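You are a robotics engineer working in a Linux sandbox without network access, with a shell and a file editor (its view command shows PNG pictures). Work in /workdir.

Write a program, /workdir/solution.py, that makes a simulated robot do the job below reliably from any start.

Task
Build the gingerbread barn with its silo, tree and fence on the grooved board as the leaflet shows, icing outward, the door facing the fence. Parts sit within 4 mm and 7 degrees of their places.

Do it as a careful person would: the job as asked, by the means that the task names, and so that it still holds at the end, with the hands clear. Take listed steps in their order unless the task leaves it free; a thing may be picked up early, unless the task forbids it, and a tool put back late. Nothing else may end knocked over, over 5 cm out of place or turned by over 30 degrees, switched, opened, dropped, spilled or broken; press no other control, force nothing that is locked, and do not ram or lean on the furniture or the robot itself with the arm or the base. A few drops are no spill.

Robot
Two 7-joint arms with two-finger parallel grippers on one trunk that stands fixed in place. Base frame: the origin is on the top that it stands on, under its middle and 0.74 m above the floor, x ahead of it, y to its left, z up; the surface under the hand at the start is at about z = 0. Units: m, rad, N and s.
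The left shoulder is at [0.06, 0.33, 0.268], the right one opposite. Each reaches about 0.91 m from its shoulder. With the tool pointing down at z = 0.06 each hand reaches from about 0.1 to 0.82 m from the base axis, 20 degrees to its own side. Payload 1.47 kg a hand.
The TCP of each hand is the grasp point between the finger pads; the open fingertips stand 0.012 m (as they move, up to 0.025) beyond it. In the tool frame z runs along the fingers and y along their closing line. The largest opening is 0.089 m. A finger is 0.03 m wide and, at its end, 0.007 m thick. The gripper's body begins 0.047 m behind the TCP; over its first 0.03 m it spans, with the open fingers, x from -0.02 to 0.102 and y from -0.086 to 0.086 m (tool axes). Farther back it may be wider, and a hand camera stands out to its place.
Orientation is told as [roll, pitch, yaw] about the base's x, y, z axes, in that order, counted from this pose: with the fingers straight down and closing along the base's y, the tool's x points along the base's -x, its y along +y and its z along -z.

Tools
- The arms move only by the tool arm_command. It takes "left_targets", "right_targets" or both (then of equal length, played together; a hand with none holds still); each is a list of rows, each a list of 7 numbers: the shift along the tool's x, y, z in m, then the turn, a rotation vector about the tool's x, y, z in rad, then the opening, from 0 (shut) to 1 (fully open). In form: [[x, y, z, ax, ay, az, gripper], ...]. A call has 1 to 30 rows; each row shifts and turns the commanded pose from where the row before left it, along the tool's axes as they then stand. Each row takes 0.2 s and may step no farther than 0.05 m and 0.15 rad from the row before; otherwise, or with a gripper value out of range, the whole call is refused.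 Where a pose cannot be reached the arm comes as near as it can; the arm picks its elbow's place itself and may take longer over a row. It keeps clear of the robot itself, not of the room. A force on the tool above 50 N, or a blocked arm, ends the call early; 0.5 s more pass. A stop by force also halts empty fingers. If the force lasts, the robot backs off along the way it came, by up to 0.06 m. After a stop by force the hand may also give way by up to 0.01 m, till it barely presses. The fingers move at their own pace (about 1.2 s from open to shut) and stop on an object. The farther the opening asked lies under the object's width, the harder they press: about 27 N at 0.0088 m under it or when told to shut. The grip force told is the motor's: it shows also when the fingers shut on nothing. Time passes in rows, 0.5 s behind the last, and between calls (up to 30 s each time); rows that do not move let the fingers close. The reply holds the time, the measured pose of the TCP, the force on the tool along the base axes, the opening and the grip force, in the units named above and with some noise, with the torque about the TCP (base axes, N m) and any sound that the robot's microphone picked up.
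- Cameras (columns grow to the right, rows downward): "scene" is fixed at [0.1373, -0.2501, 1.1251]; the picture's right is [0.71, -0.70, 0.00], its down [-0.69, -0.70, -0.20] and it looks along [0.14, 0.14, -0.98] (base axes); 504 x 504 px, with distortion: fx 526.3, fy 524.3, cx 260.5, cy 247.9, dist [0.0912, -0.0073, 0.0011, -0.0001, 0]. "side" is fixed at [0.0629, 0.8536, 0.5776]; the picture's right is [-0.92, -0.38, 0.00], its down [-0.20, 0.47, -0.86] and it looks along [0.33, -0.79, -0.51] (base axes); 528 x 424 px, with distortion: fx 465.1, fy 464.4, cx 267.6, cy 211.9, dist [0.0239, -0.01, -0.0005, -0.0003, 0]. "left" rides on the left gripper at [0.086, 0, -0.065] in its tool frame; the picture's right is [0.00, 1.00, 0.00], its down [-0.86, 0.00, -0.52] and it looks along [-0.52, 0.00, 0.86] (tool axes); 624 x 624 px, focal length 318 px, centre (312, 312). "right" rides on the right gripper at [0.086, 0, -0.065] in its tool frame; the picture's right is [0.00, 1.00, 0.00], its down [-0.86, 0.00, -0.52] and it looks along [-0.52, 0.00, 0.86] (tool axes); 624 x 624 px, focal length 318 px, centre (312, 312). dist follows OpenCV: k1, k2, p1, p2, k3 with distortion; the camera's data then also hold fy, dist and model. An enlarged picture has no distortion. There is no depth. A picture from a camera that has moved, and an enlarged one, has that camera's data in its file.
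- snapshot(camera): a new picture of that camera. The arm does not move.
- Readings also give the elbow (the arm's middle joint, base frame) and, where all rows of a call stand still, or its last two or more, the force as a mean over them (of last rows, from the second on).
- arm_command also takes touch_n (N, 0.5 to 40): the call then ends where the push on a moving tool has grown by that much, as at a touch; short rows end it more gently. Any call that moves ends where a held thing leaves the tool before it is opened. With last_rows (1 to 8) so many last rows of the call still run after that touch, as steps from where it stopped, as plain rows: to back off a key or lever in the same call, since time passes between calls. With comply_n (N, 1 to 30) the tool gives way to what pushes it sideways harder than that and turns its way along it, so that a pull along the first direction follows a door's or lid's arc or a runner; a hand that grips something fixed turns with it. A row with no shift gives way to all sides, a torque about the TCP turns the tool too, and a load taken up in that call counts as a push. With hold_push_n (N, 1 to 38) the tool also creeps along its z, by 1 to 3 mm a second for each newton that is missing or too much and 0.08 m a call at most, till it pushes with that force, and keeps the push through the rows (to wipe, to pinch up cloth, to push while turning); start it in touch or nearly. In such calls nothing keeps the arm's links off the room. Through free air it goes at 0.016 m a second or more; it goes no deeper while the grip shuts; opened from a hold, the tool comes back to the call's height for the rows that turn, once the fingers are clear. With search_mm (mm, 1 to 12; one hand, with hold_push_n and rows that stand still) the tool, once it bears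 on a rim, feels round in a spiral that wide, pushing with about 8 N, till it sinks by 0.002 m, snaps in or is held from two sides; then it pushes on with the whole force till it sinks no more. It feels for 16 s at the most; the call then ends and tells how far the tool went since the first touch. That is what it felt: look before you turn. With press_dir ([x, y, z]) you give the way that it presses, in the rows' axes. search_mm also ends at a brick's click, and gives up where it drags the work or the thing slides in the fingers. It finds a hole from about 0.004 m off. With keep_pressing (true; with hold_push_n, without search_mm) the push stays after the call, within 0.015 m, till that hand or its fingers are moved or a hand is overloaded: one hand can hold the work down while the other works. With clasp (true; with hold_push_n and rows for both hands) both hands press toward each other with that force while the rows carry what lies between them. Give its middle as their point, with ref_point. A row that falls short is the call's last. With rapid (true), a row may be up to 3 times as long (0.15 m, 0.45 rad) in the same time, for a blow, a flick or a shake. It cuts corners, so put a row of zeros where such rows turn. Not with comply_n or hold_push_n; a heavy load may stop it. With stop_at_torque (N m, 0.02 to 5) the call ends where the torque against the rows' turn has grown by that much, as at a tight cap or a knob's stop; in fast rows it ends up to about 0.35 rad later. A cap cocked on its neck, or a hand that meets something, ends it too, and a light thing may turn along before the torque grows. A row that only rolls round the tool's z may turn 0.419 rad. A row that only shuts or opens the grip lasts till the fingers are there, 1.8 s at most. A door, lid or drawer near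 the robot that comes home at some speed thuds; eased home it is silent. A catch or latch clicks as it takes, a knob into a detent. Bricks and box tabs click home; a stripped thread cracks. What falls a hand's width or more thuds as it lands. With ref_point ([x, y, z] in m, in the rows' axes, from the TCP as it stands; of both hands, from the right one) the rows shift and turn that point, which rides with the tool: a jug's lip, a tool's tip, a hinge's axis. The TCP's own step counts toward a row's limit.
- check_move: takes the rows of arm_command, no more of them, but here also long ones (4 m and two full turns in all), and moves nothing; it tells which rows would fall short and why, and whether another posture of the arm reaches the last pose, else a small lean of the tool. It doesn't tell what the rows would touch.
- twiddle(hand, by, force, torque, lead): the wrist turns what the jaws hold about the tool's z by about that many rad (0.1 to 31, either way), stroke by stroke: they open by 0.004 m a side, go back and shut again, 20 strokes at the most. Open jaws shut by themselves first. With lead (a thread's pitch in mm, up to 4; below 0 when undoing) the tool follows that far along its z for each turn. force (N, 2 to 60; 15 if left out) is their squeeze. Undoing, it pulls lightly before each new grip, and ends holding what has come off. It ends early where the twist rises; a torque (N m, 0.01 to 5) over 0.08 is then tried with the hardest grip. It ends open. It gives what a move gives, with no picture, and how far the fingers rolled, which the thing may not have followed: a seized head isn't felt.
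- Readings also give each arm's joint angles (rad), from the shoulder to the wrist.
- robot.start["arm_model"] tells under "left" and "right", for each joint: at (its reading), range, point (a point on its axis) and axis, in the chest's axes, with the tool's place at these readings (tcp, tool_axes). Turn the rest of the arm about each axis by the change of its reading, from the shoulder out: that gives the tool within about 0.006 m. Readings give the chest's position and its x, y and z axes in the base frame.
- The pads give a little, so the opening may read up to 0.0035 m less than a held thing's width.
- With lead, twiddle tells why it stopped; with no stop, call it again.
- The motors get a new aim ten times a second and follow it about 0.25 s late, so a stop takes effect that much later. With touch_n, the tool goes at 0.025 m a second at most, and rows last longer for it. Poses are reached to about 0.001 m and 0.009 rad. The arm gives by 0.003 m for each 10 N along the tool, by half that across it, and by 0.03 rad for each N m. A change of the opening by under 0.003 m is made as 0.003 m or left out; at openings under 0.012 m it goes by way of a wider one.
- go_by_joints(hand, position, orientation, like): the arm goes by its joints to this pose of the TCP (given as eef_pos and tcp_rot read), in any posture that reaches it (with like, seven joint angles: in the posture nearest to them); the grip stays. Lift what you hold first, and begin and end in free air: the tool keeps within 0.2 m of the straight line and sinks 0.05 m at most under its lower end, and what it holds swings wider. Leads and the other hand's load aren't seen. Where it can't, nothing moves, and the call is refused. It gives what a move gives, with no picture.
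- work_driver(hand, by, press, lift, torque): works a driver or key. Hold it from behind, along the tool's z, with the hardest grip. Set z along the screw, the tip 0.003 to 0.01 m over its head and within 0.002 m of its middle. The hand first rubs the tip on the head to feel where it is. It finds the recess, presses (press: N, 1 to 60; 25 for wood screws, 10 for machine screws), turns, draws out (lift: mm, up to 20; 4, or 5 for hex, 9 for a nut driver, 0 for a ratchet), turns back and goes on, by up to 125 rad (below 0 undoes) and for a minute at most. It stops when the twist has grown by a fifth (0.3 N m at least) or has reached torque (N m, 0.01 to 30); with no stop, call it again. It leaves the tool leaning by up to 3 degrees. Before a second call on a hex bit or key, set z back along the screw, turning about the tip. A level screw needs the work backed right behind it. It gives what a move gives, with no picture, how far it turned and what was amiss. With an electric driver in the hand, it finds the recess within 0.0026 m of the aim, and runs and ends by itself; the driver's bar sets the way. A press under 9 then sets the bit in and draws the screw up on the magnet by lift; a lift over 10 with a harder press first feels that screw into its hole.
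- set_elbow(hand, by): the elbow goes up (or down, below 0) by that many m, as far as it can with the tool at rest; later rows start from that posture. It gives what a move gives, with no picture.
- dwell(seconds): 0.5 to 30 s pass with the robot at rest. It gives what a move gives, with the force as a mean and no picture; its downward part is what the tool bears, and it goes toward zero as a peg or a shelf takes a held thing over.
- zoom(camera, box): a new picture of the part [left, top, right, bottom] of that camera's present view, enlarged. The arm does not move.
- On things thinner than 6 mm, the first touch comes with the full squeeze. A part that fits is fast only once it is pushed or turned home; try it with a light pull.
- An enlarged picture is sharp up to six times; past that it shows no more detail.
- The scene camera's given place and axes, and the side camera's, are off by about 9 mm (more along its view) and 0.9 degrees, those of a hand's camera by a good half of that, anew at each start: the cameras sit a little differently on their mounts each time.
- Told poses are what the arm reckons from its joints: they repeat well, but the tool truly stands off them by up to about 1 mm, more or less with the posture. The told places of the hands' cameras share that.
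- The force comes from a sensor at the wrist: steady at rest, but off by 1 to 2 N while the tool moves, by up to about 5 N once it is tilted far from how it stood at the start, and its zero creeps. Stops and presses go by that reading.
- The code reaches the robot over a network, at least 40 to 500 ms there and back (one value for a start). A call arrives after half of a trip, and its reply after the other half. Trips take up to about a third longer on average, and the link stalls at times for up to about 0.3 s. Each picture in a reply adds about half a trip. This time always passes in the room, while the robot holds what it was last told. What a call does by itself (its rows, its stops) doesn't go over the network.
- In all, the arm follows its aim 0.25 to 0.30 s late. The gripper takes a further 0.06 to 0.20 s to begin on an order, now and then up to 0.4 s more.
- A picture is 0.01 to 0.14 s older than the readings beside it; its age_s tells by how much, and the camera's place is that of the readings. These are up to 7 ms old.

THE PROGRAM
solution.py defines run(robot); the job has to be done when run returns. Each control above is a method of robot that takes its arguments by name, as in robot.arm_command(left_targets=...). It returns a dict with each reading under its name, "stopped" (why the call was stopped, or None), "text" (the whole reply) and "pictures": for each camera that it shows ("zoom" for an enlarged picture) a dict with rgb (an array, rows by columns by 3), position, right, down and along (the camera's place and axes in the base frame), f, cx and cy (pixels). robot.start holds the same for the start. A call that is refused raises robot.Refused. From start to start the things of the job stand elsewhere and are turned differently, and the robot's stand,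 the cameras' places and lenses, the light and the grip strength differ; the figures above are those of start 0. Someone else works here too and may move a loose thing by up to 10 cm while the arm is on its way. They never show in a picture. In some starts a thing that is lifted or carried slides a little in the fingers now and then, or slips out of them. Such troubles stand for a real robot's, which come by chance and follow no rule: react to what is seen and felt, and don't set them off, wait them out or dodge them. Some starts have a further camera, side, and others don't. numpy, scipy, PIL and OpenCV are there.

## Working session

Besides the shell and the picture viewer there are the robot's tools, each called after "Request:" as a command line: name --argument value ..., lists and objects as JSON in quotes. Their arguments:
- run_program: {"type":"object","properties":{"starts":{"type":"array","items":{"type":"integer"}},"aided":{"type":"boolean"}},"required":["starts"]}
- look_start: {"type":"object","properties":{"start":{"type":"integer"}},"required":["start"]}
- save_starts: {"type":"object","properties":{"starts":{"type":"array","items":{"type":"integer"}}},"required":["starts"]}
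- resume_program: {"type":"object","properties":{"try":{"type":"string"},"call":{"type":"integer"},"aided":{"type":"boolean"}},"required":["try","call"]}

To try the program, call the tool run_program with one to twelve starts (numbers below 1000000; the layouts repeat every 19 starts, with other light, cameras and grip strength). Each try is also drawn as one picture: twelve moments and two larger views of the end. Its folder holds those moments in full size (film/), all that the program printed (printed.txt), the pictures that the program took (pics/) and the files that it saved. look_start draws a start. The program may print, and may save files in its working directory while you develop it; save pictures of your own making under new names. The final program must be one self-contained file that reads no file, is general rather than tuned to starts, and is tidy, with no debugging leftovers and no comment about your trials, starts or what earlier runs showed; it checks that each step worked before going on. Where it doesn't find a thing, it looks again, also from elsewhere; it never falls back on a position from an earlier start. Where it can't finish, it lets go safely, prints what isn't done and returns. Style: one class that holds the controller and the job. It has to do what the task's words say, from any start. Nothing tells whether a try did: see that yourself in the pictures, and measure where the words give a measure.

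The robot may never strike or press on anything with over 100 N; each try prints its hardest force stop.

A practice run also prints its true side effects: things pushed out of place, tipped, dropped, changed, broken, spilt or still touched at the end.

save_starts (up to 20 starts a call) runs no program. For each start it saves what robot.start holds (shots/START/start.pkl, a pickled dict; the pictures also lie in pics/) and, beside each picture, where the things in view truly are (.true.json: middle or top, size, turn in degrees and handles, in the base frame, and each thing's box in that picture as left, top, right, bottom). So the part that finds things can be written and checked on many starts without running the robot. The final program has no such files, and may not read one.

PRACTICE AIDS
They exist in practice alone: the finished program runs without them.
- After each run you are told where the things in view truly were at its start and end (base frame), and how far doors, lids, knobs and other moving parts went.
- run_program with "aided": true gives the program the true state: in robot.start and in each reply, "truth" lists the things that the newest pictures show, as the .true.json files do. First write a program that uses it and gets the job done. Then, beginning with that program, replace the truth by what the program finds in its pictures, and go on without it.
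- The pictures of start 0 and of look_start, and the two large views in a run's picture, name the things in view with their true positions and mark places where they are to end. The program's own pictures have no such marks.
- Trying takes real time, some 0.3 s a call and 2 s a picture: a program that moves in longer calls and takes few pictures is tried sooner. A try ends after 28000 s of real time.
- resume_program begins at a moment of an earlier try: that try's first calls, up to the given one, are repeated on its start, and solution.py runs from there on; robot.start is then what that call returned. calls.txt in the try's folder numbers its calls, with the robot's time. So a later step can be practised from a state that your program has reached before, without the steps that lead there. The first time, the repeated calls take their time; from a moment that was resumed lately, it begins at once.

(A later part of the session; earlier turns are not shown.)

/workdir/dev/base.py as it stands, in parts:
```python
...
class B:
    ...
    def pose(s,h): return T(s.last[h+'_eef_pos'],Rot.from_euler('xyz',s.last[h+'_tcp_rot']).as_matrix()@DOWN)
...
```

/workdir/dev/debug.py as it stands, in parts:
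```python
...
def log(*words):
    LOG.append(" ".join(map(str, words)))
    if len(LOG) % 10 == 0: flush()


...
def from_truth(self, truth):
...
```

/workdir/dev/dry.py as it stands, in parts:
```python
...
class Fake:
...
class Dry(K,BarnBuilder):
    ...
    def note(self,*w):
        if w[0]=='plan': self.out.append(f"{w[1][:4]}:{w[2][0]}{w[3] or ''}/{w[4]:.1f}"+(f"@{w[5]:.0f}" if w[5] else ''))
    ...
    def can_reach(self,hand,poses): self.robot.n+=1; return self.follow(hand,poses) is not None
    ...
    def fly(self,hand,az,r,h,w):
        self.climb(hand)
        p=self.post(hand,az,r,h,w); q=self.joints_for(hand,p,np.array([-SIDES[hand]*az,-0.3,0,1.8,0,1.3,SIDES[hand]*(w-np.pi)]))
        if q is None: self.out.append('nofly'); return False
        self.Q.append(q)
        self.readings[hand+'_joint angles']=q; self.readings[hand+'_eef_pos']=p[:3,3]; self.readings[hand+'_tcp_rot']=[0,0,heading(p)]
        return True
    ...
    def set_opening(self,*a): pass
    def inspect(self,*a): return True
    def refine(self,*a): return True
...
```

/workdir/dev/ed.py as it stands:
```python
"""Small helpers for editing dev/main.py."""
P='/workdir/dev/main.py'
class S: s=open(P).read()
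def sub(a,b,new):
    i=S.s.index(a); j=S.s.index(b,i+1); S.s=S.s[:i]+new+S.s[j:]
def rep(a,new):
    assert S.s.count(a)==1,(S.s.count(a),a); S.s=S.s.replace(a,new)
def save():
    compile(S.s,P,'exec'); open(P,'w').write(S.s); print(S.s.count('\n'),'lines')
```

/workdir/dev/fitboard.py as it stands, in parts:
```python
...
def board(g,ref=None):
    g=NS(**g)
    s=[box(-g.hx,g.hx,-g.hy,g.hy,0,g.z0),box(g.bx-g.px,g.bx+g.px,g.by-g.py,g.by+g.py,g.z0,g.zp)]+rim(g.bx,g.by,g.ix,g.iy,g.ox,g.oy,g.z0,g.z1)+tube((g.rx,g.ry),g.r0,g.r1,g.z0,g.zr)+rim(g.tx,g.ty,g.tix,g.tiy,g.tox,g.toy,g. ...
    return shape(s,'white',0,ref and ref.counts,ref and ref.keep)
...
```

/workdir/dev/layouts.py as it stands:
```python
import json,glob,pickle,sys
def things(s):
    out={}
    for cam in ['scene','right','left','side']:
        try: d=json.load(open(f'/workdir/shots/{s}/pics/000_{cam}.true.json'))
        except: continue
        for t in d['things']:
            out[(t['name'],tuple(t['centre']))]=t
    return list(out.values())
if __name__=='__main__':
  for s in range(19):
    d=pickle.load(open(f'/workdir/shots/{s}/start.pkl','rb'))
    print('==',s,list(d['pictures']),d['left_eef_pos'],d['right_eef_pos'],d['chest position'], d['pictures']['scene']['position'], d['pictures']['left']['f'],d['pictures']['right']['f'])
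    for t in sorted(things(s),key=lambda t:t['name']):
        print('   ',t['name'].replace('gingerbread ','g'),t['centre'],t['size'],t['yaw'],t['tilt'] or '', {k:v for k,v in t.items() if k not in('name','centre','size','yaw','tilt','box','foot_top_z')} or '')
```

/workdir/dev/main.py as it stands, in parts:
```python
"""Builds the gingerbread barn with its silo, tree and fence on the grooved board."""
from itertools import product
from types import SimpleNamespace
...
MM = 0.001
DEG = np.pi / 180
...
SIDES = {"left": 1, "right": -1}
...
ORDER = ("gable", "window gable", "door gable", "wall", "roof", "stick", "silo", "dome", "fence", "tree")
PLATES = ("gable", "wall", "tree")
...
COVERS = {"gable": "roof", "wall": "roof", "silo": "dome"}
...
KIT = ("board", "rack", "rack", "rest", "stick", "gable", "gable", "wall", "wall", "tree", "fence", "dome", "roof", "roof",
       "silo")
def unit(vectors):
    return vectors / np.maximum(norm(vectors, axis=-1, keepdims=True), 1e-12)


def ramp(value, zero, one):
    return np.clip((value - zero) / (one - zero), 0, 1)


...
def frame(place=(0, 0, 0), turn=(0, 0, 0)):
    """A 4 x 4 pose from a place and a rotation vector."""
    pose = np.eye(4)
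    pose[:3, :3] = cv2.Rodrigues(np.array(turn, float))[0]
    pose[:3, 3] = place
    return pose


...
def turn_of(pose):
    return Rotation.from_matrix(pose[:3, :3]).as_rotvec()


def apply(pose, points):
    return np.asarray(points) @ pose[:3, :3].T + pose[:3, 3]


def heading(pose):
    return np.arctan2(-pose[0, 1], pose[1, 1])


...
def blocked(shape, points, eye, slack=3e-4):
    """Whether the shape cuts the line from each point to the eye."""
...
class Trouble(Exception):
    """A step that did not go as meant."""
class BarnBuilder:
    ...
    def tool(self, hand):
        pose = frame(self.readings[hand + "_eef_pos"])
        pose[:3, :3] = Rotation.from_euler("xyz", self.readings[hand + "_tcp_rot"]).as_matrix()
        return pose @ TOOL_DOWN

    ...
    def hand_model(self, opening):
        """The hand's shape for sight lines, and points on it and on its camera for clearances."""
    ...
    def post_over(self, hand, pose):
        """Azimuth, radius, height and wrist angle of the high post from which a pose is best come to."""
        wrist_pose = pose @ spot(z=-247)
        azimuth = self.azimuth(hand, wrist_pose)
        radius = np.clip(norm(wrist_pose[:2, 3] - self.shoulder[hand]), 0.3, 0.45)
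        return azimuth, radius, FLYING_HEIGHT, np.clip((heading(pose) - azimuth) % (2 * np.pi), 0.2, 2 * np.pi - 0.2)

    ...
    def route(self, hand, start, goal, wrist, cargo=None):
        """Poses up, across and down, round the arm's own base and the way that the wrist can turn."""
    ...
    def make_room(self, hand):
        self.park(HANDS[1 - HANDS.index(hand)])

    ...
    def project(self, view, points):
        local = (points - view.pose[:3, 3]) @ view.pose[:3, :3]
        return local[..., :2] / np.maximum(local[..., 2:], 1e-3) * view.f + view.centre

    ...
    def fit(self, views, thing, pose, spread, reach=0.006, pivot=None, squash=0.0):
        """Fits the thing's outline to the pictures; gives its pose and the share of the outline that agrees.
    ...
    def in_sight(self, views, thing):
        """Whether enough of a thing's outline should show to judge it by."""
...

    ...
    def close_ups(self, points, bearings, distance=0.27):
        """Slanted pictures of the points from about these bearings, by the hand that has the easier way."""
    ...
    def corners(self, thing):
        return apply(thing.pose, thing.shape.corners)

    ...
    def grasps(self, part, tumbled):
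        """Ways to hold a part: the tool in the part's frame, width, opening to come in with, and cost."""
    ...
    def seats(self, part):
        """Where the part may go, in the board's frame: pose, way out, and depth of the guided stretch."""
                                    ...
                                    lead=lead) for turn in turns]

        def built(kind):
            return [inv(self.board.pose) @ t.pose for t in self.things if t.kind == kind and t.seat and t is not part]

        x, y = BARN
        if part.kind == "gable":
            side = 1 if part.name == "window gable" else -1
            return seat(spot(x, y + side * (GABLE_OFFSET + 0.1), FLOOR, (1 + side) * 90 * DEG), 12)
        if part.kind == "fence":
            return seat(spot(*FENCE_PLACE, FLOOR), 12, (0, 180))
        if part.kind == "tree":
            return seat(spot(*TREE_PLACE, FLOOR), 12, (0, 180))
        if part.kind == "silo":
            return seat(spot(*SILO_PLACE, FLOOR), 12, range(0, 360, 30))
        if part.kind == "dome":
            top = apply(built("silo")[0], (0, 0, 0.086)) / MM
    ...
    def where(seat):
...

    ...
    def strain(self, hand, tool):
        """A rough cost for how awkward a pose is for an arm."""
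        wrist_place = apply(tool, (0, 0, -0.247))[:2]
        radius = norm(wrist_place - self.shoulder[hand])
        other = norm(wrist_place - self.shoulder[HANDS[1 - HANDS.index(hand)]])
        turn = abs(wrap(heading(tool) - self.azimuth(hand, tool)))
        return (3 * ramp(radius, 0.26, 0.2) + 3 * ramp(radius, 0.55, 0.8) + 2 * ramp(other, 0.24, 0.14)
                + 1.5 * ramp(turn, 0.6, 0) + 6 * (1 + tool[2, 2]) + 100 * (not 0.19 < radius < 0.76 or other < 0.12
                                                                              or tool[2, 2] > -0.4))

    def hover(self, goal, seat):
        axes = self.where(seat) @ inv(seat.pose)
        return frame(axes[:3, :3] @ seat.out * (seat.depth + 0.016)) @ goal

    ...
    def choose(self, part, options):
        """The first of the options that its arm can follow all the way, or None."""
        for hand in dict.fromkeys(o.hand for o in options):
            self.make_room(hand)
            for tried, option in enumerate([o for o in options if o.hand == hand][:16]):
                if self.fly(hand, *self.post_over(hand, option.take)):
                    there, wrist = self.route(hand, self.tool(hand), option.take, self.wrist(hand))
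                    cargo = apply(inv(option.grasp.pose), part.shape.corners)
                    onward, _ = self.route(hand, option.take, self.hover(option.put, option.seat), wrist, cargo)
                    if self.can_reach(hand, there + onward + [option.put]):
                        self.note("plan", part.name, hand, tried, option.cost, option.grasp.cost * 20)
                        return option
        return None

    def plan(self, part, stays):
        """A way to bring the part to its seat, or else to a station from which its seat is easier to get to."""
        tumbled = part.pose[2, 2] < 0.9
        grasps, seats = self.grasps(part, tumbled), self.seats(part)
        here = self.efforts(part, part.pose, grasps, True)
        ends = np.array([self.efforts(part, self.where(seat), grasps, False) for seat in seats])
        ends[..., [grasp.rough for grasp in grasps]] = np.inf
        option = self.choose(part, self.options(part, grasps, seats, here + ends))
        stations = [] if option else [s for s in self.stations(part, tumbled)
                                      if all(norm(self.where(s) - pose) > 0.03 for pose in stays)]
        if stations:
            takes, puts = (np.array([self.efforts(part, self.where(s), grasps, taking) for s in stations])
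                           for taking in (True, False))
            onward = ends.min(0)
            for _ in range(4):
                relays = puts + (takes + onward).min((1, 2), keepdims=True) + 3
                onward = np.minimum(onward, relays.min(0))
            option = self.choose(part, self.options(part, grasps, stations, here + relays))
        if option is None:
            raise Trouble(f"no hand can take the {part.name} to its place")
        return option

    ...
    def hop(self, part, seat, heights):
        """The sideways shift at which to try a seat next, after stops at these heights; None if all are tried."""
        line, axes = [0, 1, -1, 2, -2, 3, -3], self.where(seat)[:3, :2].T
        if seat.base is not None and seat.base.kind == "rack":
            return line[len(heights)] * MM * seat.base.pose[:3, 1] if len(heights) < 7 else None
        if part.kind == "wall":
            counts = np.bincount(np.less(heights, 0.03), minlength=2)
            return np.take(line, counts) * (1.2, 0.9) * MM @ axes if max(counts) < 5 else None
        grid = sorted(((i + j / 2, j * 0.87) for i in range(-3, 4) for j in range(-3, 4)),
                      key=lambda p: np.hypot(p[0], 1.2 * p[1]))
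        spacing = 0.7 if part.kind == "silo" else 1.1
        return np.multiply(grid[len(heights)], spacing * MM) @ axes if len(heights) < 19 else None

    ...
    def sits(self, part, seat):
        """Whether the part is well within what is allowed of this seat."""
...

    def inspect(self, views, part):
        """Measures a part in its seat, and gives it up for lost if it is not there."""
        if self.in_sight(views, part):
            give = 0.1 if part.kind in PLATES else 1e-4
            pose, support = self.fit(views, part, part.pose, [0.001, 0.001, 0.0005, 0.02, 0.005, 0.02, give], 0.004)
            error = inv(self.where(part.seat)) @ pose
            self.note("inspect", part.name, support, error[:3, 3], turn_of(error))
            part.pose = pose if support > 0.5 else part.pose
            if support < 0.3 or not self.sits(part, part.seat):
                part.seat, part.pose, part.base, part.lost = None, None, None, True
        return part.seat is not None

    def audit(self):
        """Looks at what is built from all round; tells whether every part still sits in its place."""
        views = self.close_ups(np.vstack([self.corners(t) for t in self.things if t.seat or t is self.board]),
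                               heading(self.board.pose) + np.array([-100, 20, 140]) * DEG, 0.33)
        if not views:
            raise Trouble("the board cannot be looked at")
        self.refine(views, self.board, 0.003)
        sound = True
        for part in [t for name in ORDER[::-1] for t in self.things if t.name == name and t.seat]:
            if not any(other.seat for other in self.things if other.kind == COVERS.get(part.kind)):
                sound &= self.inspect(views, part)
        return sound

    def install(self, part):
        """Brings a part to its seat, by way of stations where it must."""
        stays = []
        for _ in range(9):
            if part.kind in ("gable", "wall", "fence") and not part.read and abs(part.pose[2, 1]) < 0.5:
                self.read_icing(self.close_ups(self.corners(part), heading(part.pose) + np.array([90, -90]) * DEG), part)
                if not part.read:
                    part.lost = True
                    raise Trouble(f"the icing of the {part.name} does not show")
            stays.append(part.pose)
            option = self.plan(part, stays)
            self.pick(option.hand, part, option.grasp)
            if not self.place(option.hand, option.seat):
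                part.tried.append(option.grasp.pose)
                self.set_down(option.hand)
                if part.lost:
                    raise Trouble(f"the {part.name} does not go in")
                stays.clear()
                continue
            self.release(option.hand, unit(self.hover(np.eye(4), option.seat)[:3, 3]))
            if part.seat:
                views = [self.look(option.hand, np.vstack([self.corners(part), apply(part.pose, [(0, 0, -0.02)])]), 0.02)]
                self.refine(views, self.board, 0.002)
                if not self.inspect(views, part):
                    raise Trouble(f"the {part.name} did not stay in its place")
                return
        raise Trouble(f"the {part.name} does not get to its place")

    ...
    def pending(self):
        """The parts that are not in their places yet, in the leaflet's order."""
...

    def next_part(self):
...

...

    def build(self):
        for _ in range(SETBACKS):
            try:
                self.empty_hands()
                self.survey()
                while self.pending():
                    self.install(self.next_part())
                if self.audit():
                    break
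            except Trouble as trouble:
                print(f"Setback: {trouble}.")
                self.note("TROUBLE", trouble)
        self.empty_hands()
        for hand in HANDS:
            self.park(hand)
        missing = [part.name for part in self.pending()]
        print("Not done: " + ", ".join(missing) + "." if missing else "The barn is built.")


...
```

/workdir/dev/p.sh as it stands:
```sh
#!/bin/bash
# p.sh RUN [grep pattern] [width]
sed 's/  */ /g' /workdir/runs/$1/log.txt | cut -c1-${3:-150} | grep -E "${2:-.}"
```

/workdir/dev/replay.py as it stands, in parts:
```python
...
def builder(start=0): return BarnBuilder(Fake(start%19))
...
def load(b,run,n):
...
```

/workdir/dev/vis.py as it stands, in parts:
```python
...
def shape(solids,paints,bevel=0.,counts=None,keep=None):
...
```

```bash
cd /workdir; dev/p.sh 037_start2 "plan|ends|lowered|TROUBLE|SLID|inspect|Error" 120 | head -90
```

```text
[22 t=737.3] plan wall left 9 5.584 40
[46 t=768.7] ends [-0.14 0.02 -0.32 -1.09 -0.94 -1.07]
[48 t=771.6] ends [-0.11 -0.03 -0.43 -1.1 -0.93 -1.05]
[49 t=774.0] lowered wall 0 True 65.97 [0. 0. 0.] [ 0.37 0.4 65.97]
[51 t=775.2] ends [ 0.25 0.27 -0.63 -1.26 -1.07 -1.18]
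[52 t=777.6] lowered wall 1 True 65.27 [-1.2 -0.04 0. ] [ 1.33 -0.5 65.27]
[54 t=778.8] ends [ 0.85 0.95 0.52 -1.46 -1.23 -1.48]
[55 t=781.3] lowered wall 2 True 64.67 [ 1.2 0.04 -0. ] [-1.19 0.27 64.67]
[57 t=782.5] ends [ 1.29 1.43 1.18 -1.64 -1.49 -1.61]
[58 t=789.3] lowered wall 3 True 23.67 [-2.4 -0.09 0. ] [ 1.71 0.07 23.67]
[60 t=790.7] ends [ 1.15 1.24 1.1 -1.5 -1.37 -1.56]
[61 t=797.6] lowered wall 4 True 21.36 [-2.36 -0.99 0. ] [ 1.68 1.31 21.36]
[63 t=799.0] ends [ 1.04 1.18 1.09 -1.42 -1.34 -1.64]
[64 t=806.2] lowered wall 5 True 16.96 [-2.43 0.81 0. ] [ 1.04 -0.77 16.96]
[66 t=807.6] ends [ 0.98 1.01 1.1 -1.38 -1.24 -1.35]
[67 t=814.7] lowered wall 6 True 19.26 [-2.33 -1.89 0. ] [ 1.56 2.01 19.26]
[69 t=816.1] ends [ 0.75 0.73 0.3 -1.17 -1.05 -1.4 ]
[71 t=824.3] lowered wall 7 True 15.36 [-2.46 1.71 0. ] [ 1.39 -1.79 15.36]
[77 t=831.0] ends [ 0.2 0.38 0.28 -1.02 -0.84 -1.07]
[79 t=833.8] ends [ 0.1 0.32 0.16 -0.91 -0.83 -1.04]
[80 t=840.0] lowered wall 0 True 0.8241 [-0. -0. -0.] [0.5 0.14 0.82]
[103 t=877.5] plan wall left 8 6.027 20
[127 t=909.1] ends [-0.77 -0.74 -5.35 0.4 0.6 0.64]
[129 t=912.0] ends [-0.82 -0.73 -0.99 0.53 0.65 0.16]
[131 t=923.4] lowered wall 0 True 1.707 [0. 0. 0.] [-0.25 0.36 1.71]
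[135 t=927.6] inspect wall 0.9792 [-0. 0.01 -0.03] [-0.22 -0.02 -0.33]
[142 t=940.7] plan wall right 0 5.881 40
[166 t=974.4] ends [-0.53 -0.32 -0.32 0.35 0.54 0.38]
[168 t=977.3] ends [-0.47 -0.25 -0.32 0.31 0.5 0.4 ]
[170 t=988.5] lowered wall 0 True 0.4169 [0. 0. 0.] [-0.17 -0.2 0.42]
[174 t=992.9] inspect wall 0.9388 [-0. 0.14 0.02] [-3.17 -0.09 0.17]
[178 t=999.9] plan roof right 0 2.056 0
[195 t=1027.6] lowered roof 0 True 0.1915 [0. 0. 0.] [-1.49 -0.86 0.19]
[199 t=1031.8] inspect roof 0.7381 [ 0.17 -0.16 0.08] [ 2.51 0.77 -10.7 ]
[205 t=1042.9] plan roof right 0 4.589 28
[220 t=1071.1] lowered roof 0 True 0.2034 [0. 0. 0.] [ 1.37 -0.64 0.2 ]
[224 t=1075.1] inspect roof 0.8673 [-0.2 -1.37 -0.01] [-2.76 2.32 -6.9 ]
[252 t=1120.3] plan stick right 0 8.051 15
[267 t=1147.6] lowered stick 0 True 1.922 [0. 0. 0.] [0.17 0.4 1.92]
[271 t=1151.8] inspect stick 0.9571 [0.57 0.32 0.26] [ 13.23 0.04 -16.51]
[418 t=1315.5] TROUBLE no hand can take the silo to its place
[423 t=1321.5] TROUBLE the right hand did not arrive (stopped (right hand): the force on the tool passed its limit at 50
[428 t=1325.1] TROUBLE the right arm cannot get out of the way
[433 t=1329.4] TROUBLE the right hand did not arrive (stopped (right hand): the arm was blocked (arm near the robot's bo
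[438 t=1333.9] TROUBLE the right hand did not arrive (stopped (right hand): the arm was blocked (arm near the robot's bo
[443 t=1338.2] TROUBLE the right hand did not arrive (stopped (right hand): the arm was blocked (arm near the robot's bo
[448 t=1342.5] TROUBLE the right hand did not arrive (stopped (right hand): the arm was blocked (arm near the robot's bo
[453 t=1346.9] TROUBLE the right hand did not arrive (stopped (right hand): the arm was blocked (arm near the robot's bo
[458 t=1350.5] TROUBLE the right arm cannot get out of the way
[463 t=1354.8] TROUBLE the right hand did not arrive (stopped (right hand): the arm was blocked (arm near the robot's bo
```

```bash
cd /workdir; dev/p.sh 037_start2 "." 330 | sed -n '/inspect stick/,/TROUBLE the right arm cannot/p' | sed 's/would fall short//; s/the arm would meet//; s/no clear posture reaches the last pose from here/NP/; s/row \([0-9]*\), [0-9, ]*(/\1+ (/' | awk 'NR<8 || NR%6==0 || NR>66' | cut -c1-260; sed -n '855,868p' runs/037_start2/calls.txt | cut -c1-200
```

```text
[271 t=1151.8] inspect stick 0.9571 [0.57 0.32 0.26] [ 13.23 0.04 -16.51]
 [279 check_move] left hand : 10+ (row 10:  the robot's body; short by 0.028 m and 0.0 rad; another posture of the arm reaches the last pose)
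 [281 check_move] left hand : 7+ (row 7:  the other arm; short by 0.015 m and 0.0 rad; another posture of the arm reaches the last pose)
 [283 check_move] left hand : 9+ (row 9:  the other arm; short by 0.026 m and 0.017 rad; another posture of the arm reaches the last pose)
 [285 check_move] left hand : 7+ (row 7:  the other arm; short by 0.017 m and 0.0 rad; another posture of the arm reaches the last pose)
 [287 check_move] left hand : 8+ (row 8:  the other arm; short by 0.021 m and 0.017 rad; another posture of the arm reaches the last pose)
 [289 check_move] left hand : 6+ (row 6:  the robot's body; short by 0.065 m and 0.07 rad; another posture of the arm reaches the last pose)
 [299 check_move] left hand : 7+ (row 7:  the other arm; short by 0.015 m and 0.0 rad; another posture of the arm reaches the last pose)
 [316 check_move] right hand : 10+ (row 10:  the robot's body; short by 0.006 m and 0.0 rad; another posture of the arm reaches the last pose)
 [328 check_move] right hand : 10+ (row 10:  the robot's body; short by 0.006 m and 0.0 rad; another posture of the arm reaches the last pose)
 [340 check_move] right hand : 10+ (row 10:  the robot's body; short by 0.017 m and 0.0 rad; another posture of the arm reaches the last pose)
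 [357 check_move] left hand : 9+ (row 9:  the other arm; short by 0.039 m and 0.017 rad; another posture of the arm reaches the last pose)
 [368 check_move] left hand : 7+ (row 7:  the other arm; short by 0.02 m and 0.017 rad; another posture of the arm reaches the last pose)
[378 t=1280.7] refused it found no way there; nothing moved
 [396 check_move] right hand : 10+ (row 10:  the robot's body; short by 0.011 m and 0.0 rad; another posture of the arm reaches the last pose)
 [408 check_move] right hand : 10+ (row 10:  the robot's body; short by 0.006 m and 0.0 rad; another posture of the arm reaches the last pose)
[418 t=1315.5] TROUBLE no hand can take the silo to its place
 [423 go_by_joints] stops so far: 1, the hardest at 50 N | stopped (right hand): the force on the tool passed its limit at 50 N (the readings are from after the stop) (hand on the robot's body); the commanded pose is now the measured one
[423 t=1321.5] TROUBLE the right hand did not arrive (stopped (right hand): the force on the tool passed its limit at 50 N (the readings are from after the stop) (hand on the robot's body); the commanded pose is now the measured one)
 [424 arm_command] stops so far: 1, the hardest at 50 N
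 [425 arm_command] stops so far: 1, the hardest at 50 N
 [426 arm_command] stops so far: 1, the hardest at 50 N
 [427 arm_command] stops so far: 1, the hardest at 50 N
[428 t=1325.1] refused it found no way there; nothing moved
[428 t=1325.1] TROUBLE the right arm cannot get out of the way
855 1315.5 s check_move
856 1317.1 s arm_command
857 1318.1 s arm_command
858 1318.9 s arm_command
859 1319.9 s arm_command
860 1321.5 s go_by_joints
861 1322.3 s arm_command
862 1323.3 s arm_command
863 1324.1 s arm_command
864 1325.1 s arm_command
865 1325.9 s arm_command
866 1326.9 s arm_command
867 1327.7 s arm_command
868 1328.7 s arm_command
```

View /workdir/runs/037_start2/film.png

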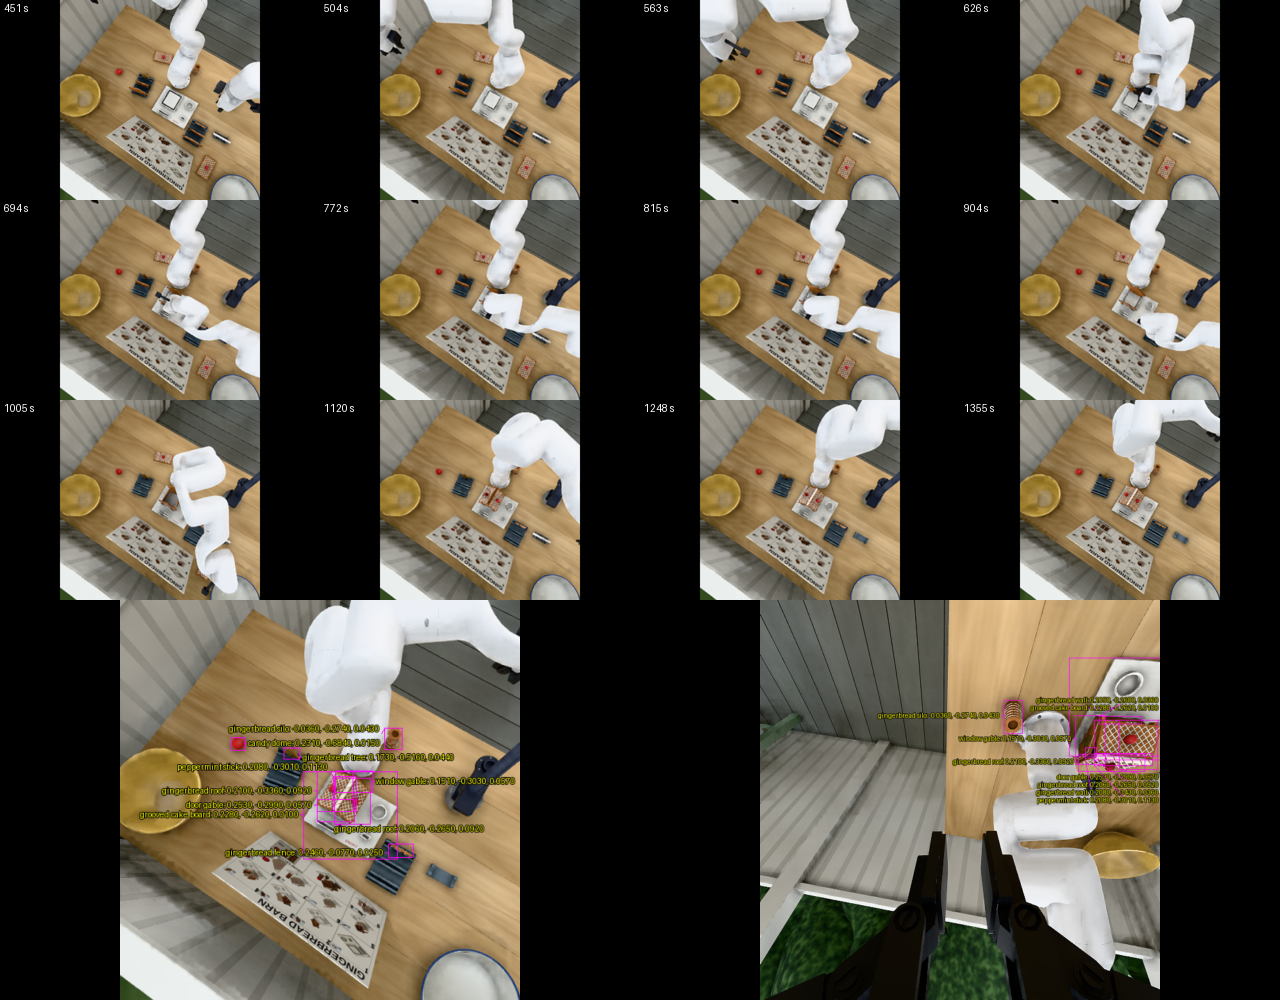

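```bash
cd /workdir; cat > /tmp/r.py <<'E'
import sys,re; sys.path.insert(0,'/workdir/dev')
from replay import *
def cross_edges(b,v,t,P):
    s=t.shape; eye=apply(inv(P),v.pose[:3,3])
    m=(np.abs(s.along[:,1])>0.9)&(np.abs(s.points[:,1])<1e-3)&((s.first*s.second).sum(1)<0.7)
    pts=s.points[m]+0*s.first[m]; rays=unit(eye-pts)
    ok=~blocked(s,pts+5e-4*(s.first[m]+s.second[m]),eye)
    out=[]
    for p,r in zip(pts[ok],rays[ok]):
        a=unit(np.cross((0,1,0),r)); d=np.arange(-8,8.01,0.1)*MM
        prof=sum(cv2.remap(v.rgb,b.project(v,apply(P,p+d[:,None]*a+[0,y,0]))[None].astype(np.float32),None,cv2.INTER_LINEAR)[0] for y in (-1e-3,0,1e-3))/3
        prof=np.log(prof+8)
        g=norm(prof[10:]-prof[:-10],axis=1); k=g.argmax(); g2=g.copy(); g2[max(0,k-12):k+12]=0
        out.append(f"({p[0]*1000:.0f},{p[2]*1000:.0f}) {d[k+5]*1000:.1f} [{g[k]:.2f}/{g2.max():.2f}]")
    return out
for run in sys.argv[1:]:
    L=open(run+'/log.txt').read(); b=builder(int(run.split('start')[1])); last=None; print(run)
    for n,name in re.findall(r'\[(\d+) t=[\d.]+\] in hand (wall)',L):
        n=int(n); first=last is None or n-last>12; k=0 if first else k+1; last=n
        if k not in(1,3): continue
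        v=load(b,run,n); t=b.things[v.d['load'][0]]; P=v.tool@t.held
        print(' ',n,name[:4],f"lean {np.arcsin(t.held[0,2])/DEG:.0f}",' | '.join(cross_edges(b,v,t,P)))
E
python3 /tmp/r.py runs/034_start0 runs/034_start4 runs/034_start1 runs/035_start2 runs/037_start2 runs/036_start4 runs/030_start{6,7,8,9,10,11,12}
```

```text
runs/034_start0
  203 wall lean 0 (43,56) -0.1 [1.70/1.11] | (-43,0) -0.0 [0.88/0.87] | (-43,56) -1.1 [0.70/0.15]
  237 wall lean 0 (43,0) 4.9 [1.06/0.92] | (43,56) 0.1 [0.37/0.14] | (-43,56) -7.5 [1.29/1.10]
runs/034_start4
  223 wall lean -0 (43,0) -0.8 [1.98/1.52] | (43,56) -1.5 [0.18/0.07] | (-43,56) -0.2 [1.17/0.15]
  229 wall lean -0 (43,0) -0.8 [2.02/1.64] | (43,56) 0.3 [0.21/0.16] | (-43,56) -0.2 [1.08/0.16]
  287 wall lean -0 (43,56) -0.0 [1.57/0.67] | (-43,0) 0.8 [1.15/0.84] | (-43,56) -0.0 [0.53/0.20]
runs/034_start1
  224 wall lean -0 (43,0) -0.3 [1.48/1.46] | (43,56) 0.5 [0.48/0.12] | (-43,56) -0.3 [1.25/0.18]
  264 wall lean -0 (43,56) 0.1 [1.23/0.21] | (-43,0) 0.3 [1.56/1.50] | (-43,56) 1.1 [0.40/0.24]
runs/035_start2
  206 wall lean -20 (43,56) -1.9 [1.03/1.00] | (-43,0) -0.4 [1.14/0.73] | (-43,56) -7.2 [0.66/0.54]
  212 wall lean -20 (43,56) 1.3 [1.04/0.96] | (-43,0) 0.5 [1.32/0.81] | (-43,56) 6.8 [0.52/0.45]
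runs/037_start2
  48 wall lean -20 (43,56) -7.5 [1.02/0.87] | (-43,0) 1.3 [1.01/0.70] | (-43,56) -1.0 [0.49/0.24]
  54 wall lean -20 (43,56) 0.8 [1.04/0.84] | (-43,0) 1.6 [0.96/0.08] | (-43,56) -1.5 [0.47/0.43]
  129 wall lean -20 (43,56) 7.2 [2.23/1.16] | (-43,0) -0.3 [1.06/0.66] | (-43,56) 6.7 [0.69/0.39]
  168 wall lean -20 (43,0) -0.7 [0.94/0.19] | (43,56) 0.3 [0.36/0.20] | (-43,56) -0.3 [1.53/1.12]
runs/036_start4
  26 wall lean -0 (43,0) -0.5 [1.71/1.27] | (43,56) -1.0 [0.34/0.30] | (-43,56) 0.3 [1.01/0.11]
  67 wall lean -0 (43,56) -0.3 [1.41/0.63] | (-43,0) -4.8 [0.83/0.79] | (-43,56) 0.1 [0.39/0.14]
runs/030_start6
  195 wall lean -0 (43,56) 3.7 [2.66/1.92] | (-43,0) 0.6 [0.99/0.91] | (-43,56) 0.2 [0.57/0.12]
  238 wall lean 20 (43,56) 7.5 [5.09/1.70] | (-43,0) -2.9 [0.98/0.93] | (-43,56) -5.5 [0.83/0.32]
runs/030_start7
runs/030_start8
  192 wall lean 0 (43,56) -0.5 [0.87/0.17] | (-43,0) 0.2 [1.00/0.83] | (-43,56) -0.5 [0.68/0.06]
  230 wall lean -0 (43,56) 3.3 [2.60/2.42] | (-43,0) 0.3 [1.19/0.64] | (-43,56) -0.6 [0.78/0.27]
runs/030_start9
  184 wall lean 0 (43,56) 7.0 [2.21/0.70] | (-43,0) 0.3 [1.18/1.16] | (-43,56) -0.3 [0.90/0.15]
  235 wall lean 20 (43,56) 7.2 [4.07/1.21] | (-43,0) -3.4 [1.65/1.46] | (-43,56) -7.5 [0.89/0.73]
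runs/030_start10
  182 wall lean 0 (43,0) 4.6 [1.27/1.10] | (43,56) -0.6 [0.35/0.14] | (-43,56) -0.2 [1.22/0.37]
  220 wall lean 0 (43,0) -0.6 [1.21/0.92] | (43,56) 0.2 [0.58/0.13] | (-43,56) -0.2 [1.38/0.10]
runs/030_start11
  191 wall lean 0 (43,0) 5.6 [1.28/1.26] | (43,56) -0.0 [0.68/0.16] | (-43,56) -0.2 [1.61/0.17]
  250 wall lean -20 (43,56) 1.0 [1.38/0.76] | (-43,0) 0.4 [1.17/0.86] | (-43,56) 0.2 [0.24/0.12]
runs/030_start12
  189 wall lean 0 (43,0) 4.2 [1.41/1.39] | (43,56) 0.1 [0.34/0.09] | (-43,56) -0.0 [1.88/0.41]
  219 wall lean 0 (43,56) -0.0 [2.23/1.02] | (-43,0) -5.3 [1.53/1.48] | (-43,56) 1.1 [0.44/0.36]
```

```bash
cd /workdir; cat > /tmp/e.py <<'E'
import sys; sys.path.insert(0,'/workdir/dev')
from ed import *
rep('''            counts = np.bincount(np.less(heights, 0.03), minlength=2)
            return np.take(line, counts) * (1.2, 0.9) * MM @ axes if max(counts) < 5 else None
''','''            on_rim, wedged, on_gable = np.bincount(np.digitize(heights, (0.014, 0.055)), minlength=3)
            hopeful = on_rim < 5 and not wedged and on_gable < min(1 + 2 * len(part.tried), 5)
            return np.array([1.1 * line[on_gable], 0.9 * line[on_rim]]) * MM @ axes if hopeful else None
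''')
rep('''FLOOR, (1 + side) * 90 * DEG), 12)''','''FLOOR, (1 + side) * 90 * DEG), 62 if built("wall") else 12)''')
sub('''    def inspect(self''','''    def install(self''','''    def inspect(self, views, part):
        """Measures a part in its seat; one that is not there is to be put in again."""
        if not self.in_sight(views, part):
            return
        plate = part.kind in (*PLATES, "fence")
        pose, support = part.pose, 0
        for lean in (0, -0.07, 0.07, -0.14, 0.14) if plate else (0,):
            if support < 0.6:
                found = self.fit(views, part, part.pose @ frame(turn=(lean, 0, 0)),
                                 [0.001, 0.001, 0.0005, 0.02, 0.005, 0.02, 0.1 if plate else 1e-4], 0.004)
                pose, support = found if found[1] > support + 0.1 * (lean != 0) else (pose, support)
        error = inv(self.where(part.seat)) @ pose
        self.note("inspect", part.name, support, error[:3, 3], turn_of(error))
        part.pose = pose if support > 0.5 else part.pose
        if support < 0.3:
            part.seat, part.pose, part.base, part.lost = None, None, None, True
        elif not self.sits(part, part.seat):
            part.seat = None

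    def audit(self):
        """Inspects what is built from all round, but for the parts that others cover."""
        views = self.close_ups(np.vstack([self.corners(t) for t in self.things if t.seat or t is self.board]),
                               heading(self.board.pose) + np.array([-100, 20, 140]) * DEG, 0.33)
        if not views:
            raise Trouble("the board cannot be looked at")
        self.refine(views, self.board, 0.003)
        for part in [t for name in ORDER[::-1] for t in self.things if t.name == name and t.seat]:
            if not any(other.seat for other in self.things if other.kind == COVERS.get(part.kind)):
                self.inspect(views, part)

''')
rep('''                if not self.inspect(views, part):
                    raise Trouble(f"the {part.name} did not stay in its place")
                return
''','''                self.inspect(views, part)
                if part.seat or part.lost:
                    return
                stays.clear()
''')
rep('''                while self.pending():
                    self.install(self.next_part())
                if self.audit():
                    break
''','''                self.assemble()
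                break
''')
rep('''    def build(self):''','''    def assemble(self):
        """Puts the parts in one by one; looks the work over before the roof goes on and at the end."""
        for _ in range(len(KIT)):
            part = self.next_part()
            if part is not None:
                self.install(part)
            following = self.next_part()
            if following is None or following.kind == "roof" and part.kind in ("gable", "wall"):
                self.audit()
            for part in self.pending():
                if part.lost:
                    raise Trouble(f"the {part.name} did not stay in its place")
            if not self.pending():
                return
        raise Trouble("parts keep leaving their places")

    def build(self):''')
sub('''        for hand in dict.fromkeys(o.hand for o in options):''','''    def plan(self''','''        for hand in dict.fromkeys(o.hand for o in options):
            self.make_room(hand)
            tries = Counter()
            for option in [o for o in options if o.hand == hand]:
                key = id(option.grasp)
                if len(tries) == 24 or tries[key] >= 4:
                    continue
                tries[key] += 4
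                if self.fly(hand, *self.post_over(hand, option.take)):
                    there, wrist = self.route(hand, self.tool(hand), option.take, self.wrist(hand))
                    cargo = apply(inv(option.grasp.pose), part.shape.corners)
                    onward, _ = self.route(hand, option.take, self.hover(option.put, option.seat), wrist, cargo)
                    if self.can_reach(hand, there + onward + [option.put]):
                        self.note("plan", part.name, hand, len(tries) - 1, option.cost, option.grasp.cost * 20)
                        return option
                    tries[key] -= 3 * self.can_reach(hand, there)
        return None

''')
rep("from itertools import product","from collections import Counter\nfrom itertools import product")
sub('''        return (3 * ramp(radius, 0.26, 0.2)''','''    def hover''','''        x, y = wrist_place - self.shoulder[hand]
        if not 0.19 < radius < 0.76 or other < 0.12 or tool[2, 2] > -0.4 or -SIDES[hand] * np.arctan2(y, x) > 95 * DEG:
            return 100
        return (3 * ramp(radius, 0.26, 0.2) + 3 * ramp(radius, 0.55, 0.8) + 2 * ramp(other, 0.24, 0.14)
                + 1.5 * ramp(turn, 0.6, 0) + 6 * (1 + tool[2, 2]))

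''')
save()
E
python3 /tmp/e.py; cat > /tmp/d.py <<'E'
src=open('/workdir/dev/dry.py').read().split("for n in map")[0]
exec(src)
b=Dry(Fake(2)); from_truth(b,things(2))
t=[t for t in b.things if t.name=='window gable'][0]; seat=b.seats(t)[0]
for g in b.grasps(t,False):
    T=b.where(seat)@g.pose
    if b.strain('right',T)<50:
        sk=apply(T,b.hand_model(15).skin); d=norm(sk[:,:2]-b.shoulder['right'],axis=1); print(g.cost,g.pose[:3,3]*1000,g.pose[:3,2],T[:3,0],'strain',round(b.strain('right',T),1),'clear',round(d.min()*1000),'at z',round(sk[d.argmin(),2]*1000), b.hand_model(15).skin[d.argmin()]*1000)
E
python3 /tmp/d.py
```

```text
1484 lines
2.5 [12.58  0.   77.96] [-0.77  0.   -0.64] [-0.02  0.64  0.77] strain 5.0 clear 41 at z 124 [ 14.   -59.7  -43.25]
1.75 [-6.21  0.   78.93] [ 0.57  0.   -0.82] [-0.03  0.82 -0.57] strain 4.1 clear 59 at z 130 [-14.   -59.7  -43.25]
2.5 [-12.58   0.    77.96] [ 0.77  0.   -0.64] [-0.02  0.64 -0.77] strain 2.8 clear 72 at z 124 [-14.   -59.7  -43.25]
1.75 [-6.21  0.   78.93] [ 0.57 -0.   -0.82] [ 0.03 -0.82  0.57] strain 4.1 clear 59 at z 130 [ 14.    59.7  -43.25]
2.5 [-12.58   0.    77.96] [ 0.77 -0.   -0.64] [ 0.02 -0.64  0.77] strain 2.8 clear 72 at z 124 [ 14.    59.7  -43.25]
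2.5 [12.58 -0.   77.96] [-0.77  0.   -0.64] [ 0.02 -0.64 -0.77] strain 5.0 clear 41 at z 124 [-14.    59.7  -43.25]
3.5 [12.58  0.   89.96] [-0.77  0.   -0.64] [-0.02  0.64  0.77] strain 5.0 clear 41 at z 136 [ 14.   -59.7  -43.25]
2.75 [-6.21  0.   90.93] [ 0.57  0.   -0.82] [-0.03  0.82 -0.57] strain 4.1 clear 59 at z 142 [-14.   -59.7  -43.25]
3.5 [-12.58   0.    89.96] [ 0.77  0.   -0.64] [-0.02  0.64 -0.77] strain 2.8 clear 72 at z 136 [-14.   -59.7  -43.25]
2.75 [-6.21  0.   90.93] [ 0.57 -0.   -0.82] [ 0.03 -0.82  0.57] strain 4.1 clear 59 at z 142 [ 14.    59.7  -43.25]
3.5 [-12.58   0.    89.96] [ 0.77 -0.   -0.64] [ 0.02 -0.64  0.77] strain 2.8 clear 72 at z 136 [ 14.    59.7  -43.25]
3.5 [12.58 -0.   89.96] [-0.77  0.   -0.64] [ 0.02 -0.64 -0.77] strain 5.0 clear 41 at z 136 [-14.    59.7  -43.25]
2.5 [-34.58   0.    79.96] [ 0.77  0.   -0.64] [-0.02  0.64 -0.77] strain 2.1 clear 88 at z 84 [ -9.   -20.5   16.68]
3.0 [-38.38   0.    78.42] [ 0.87  0.   -0.5 ] [-0.02  0.5  -0.87] strain 3.0 clear 90 at z 86 [ -9.   -20.5   16.68]
2.5 [-34.58   0.    79.96] [ 0.77 -0.   -0.64] [ 0.02 -0.64  0.77] strain 2.1 clear 88 at z 84 [ 9.   20.5  16.68]
3.0 [-38.38   0.    78.42] [ 0.87 -0.   -0.5 ] [ 0.02 -0.5   0.87] strain 3.0 clear 90 at z 86 [ 9.   20.5  16.68]
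2.5 [34.58  0.   79.96] [-0.77  0.   -0.64] [-0.02  0.64  0.77] strain 4.0 clear 52 at z 126 [ 14.   -59.7  -43.25]
3.0 [38.38  0.   78.42] [-0.87  0.   -0.5 ] [-0.02  0.5   0.87] strain 3.6 clear 60 at z 120 [ 14.   -59.7  -43.25]
2.5 [34.58 -0.   79.96] [-0.77  0.   -0.64] [ 0.02 -0.64 -0.77] strain 4.0 clear 52 at z 126 [-14.    59.7  -43.25]
3.0 [38.38 -0.   78.42] [-0.87  0.   -0.5 ] [ 0.02 -0.5  -0.87] strain 3.6 clear 60 at z 120 [-14.    59.7  -43.25]
```

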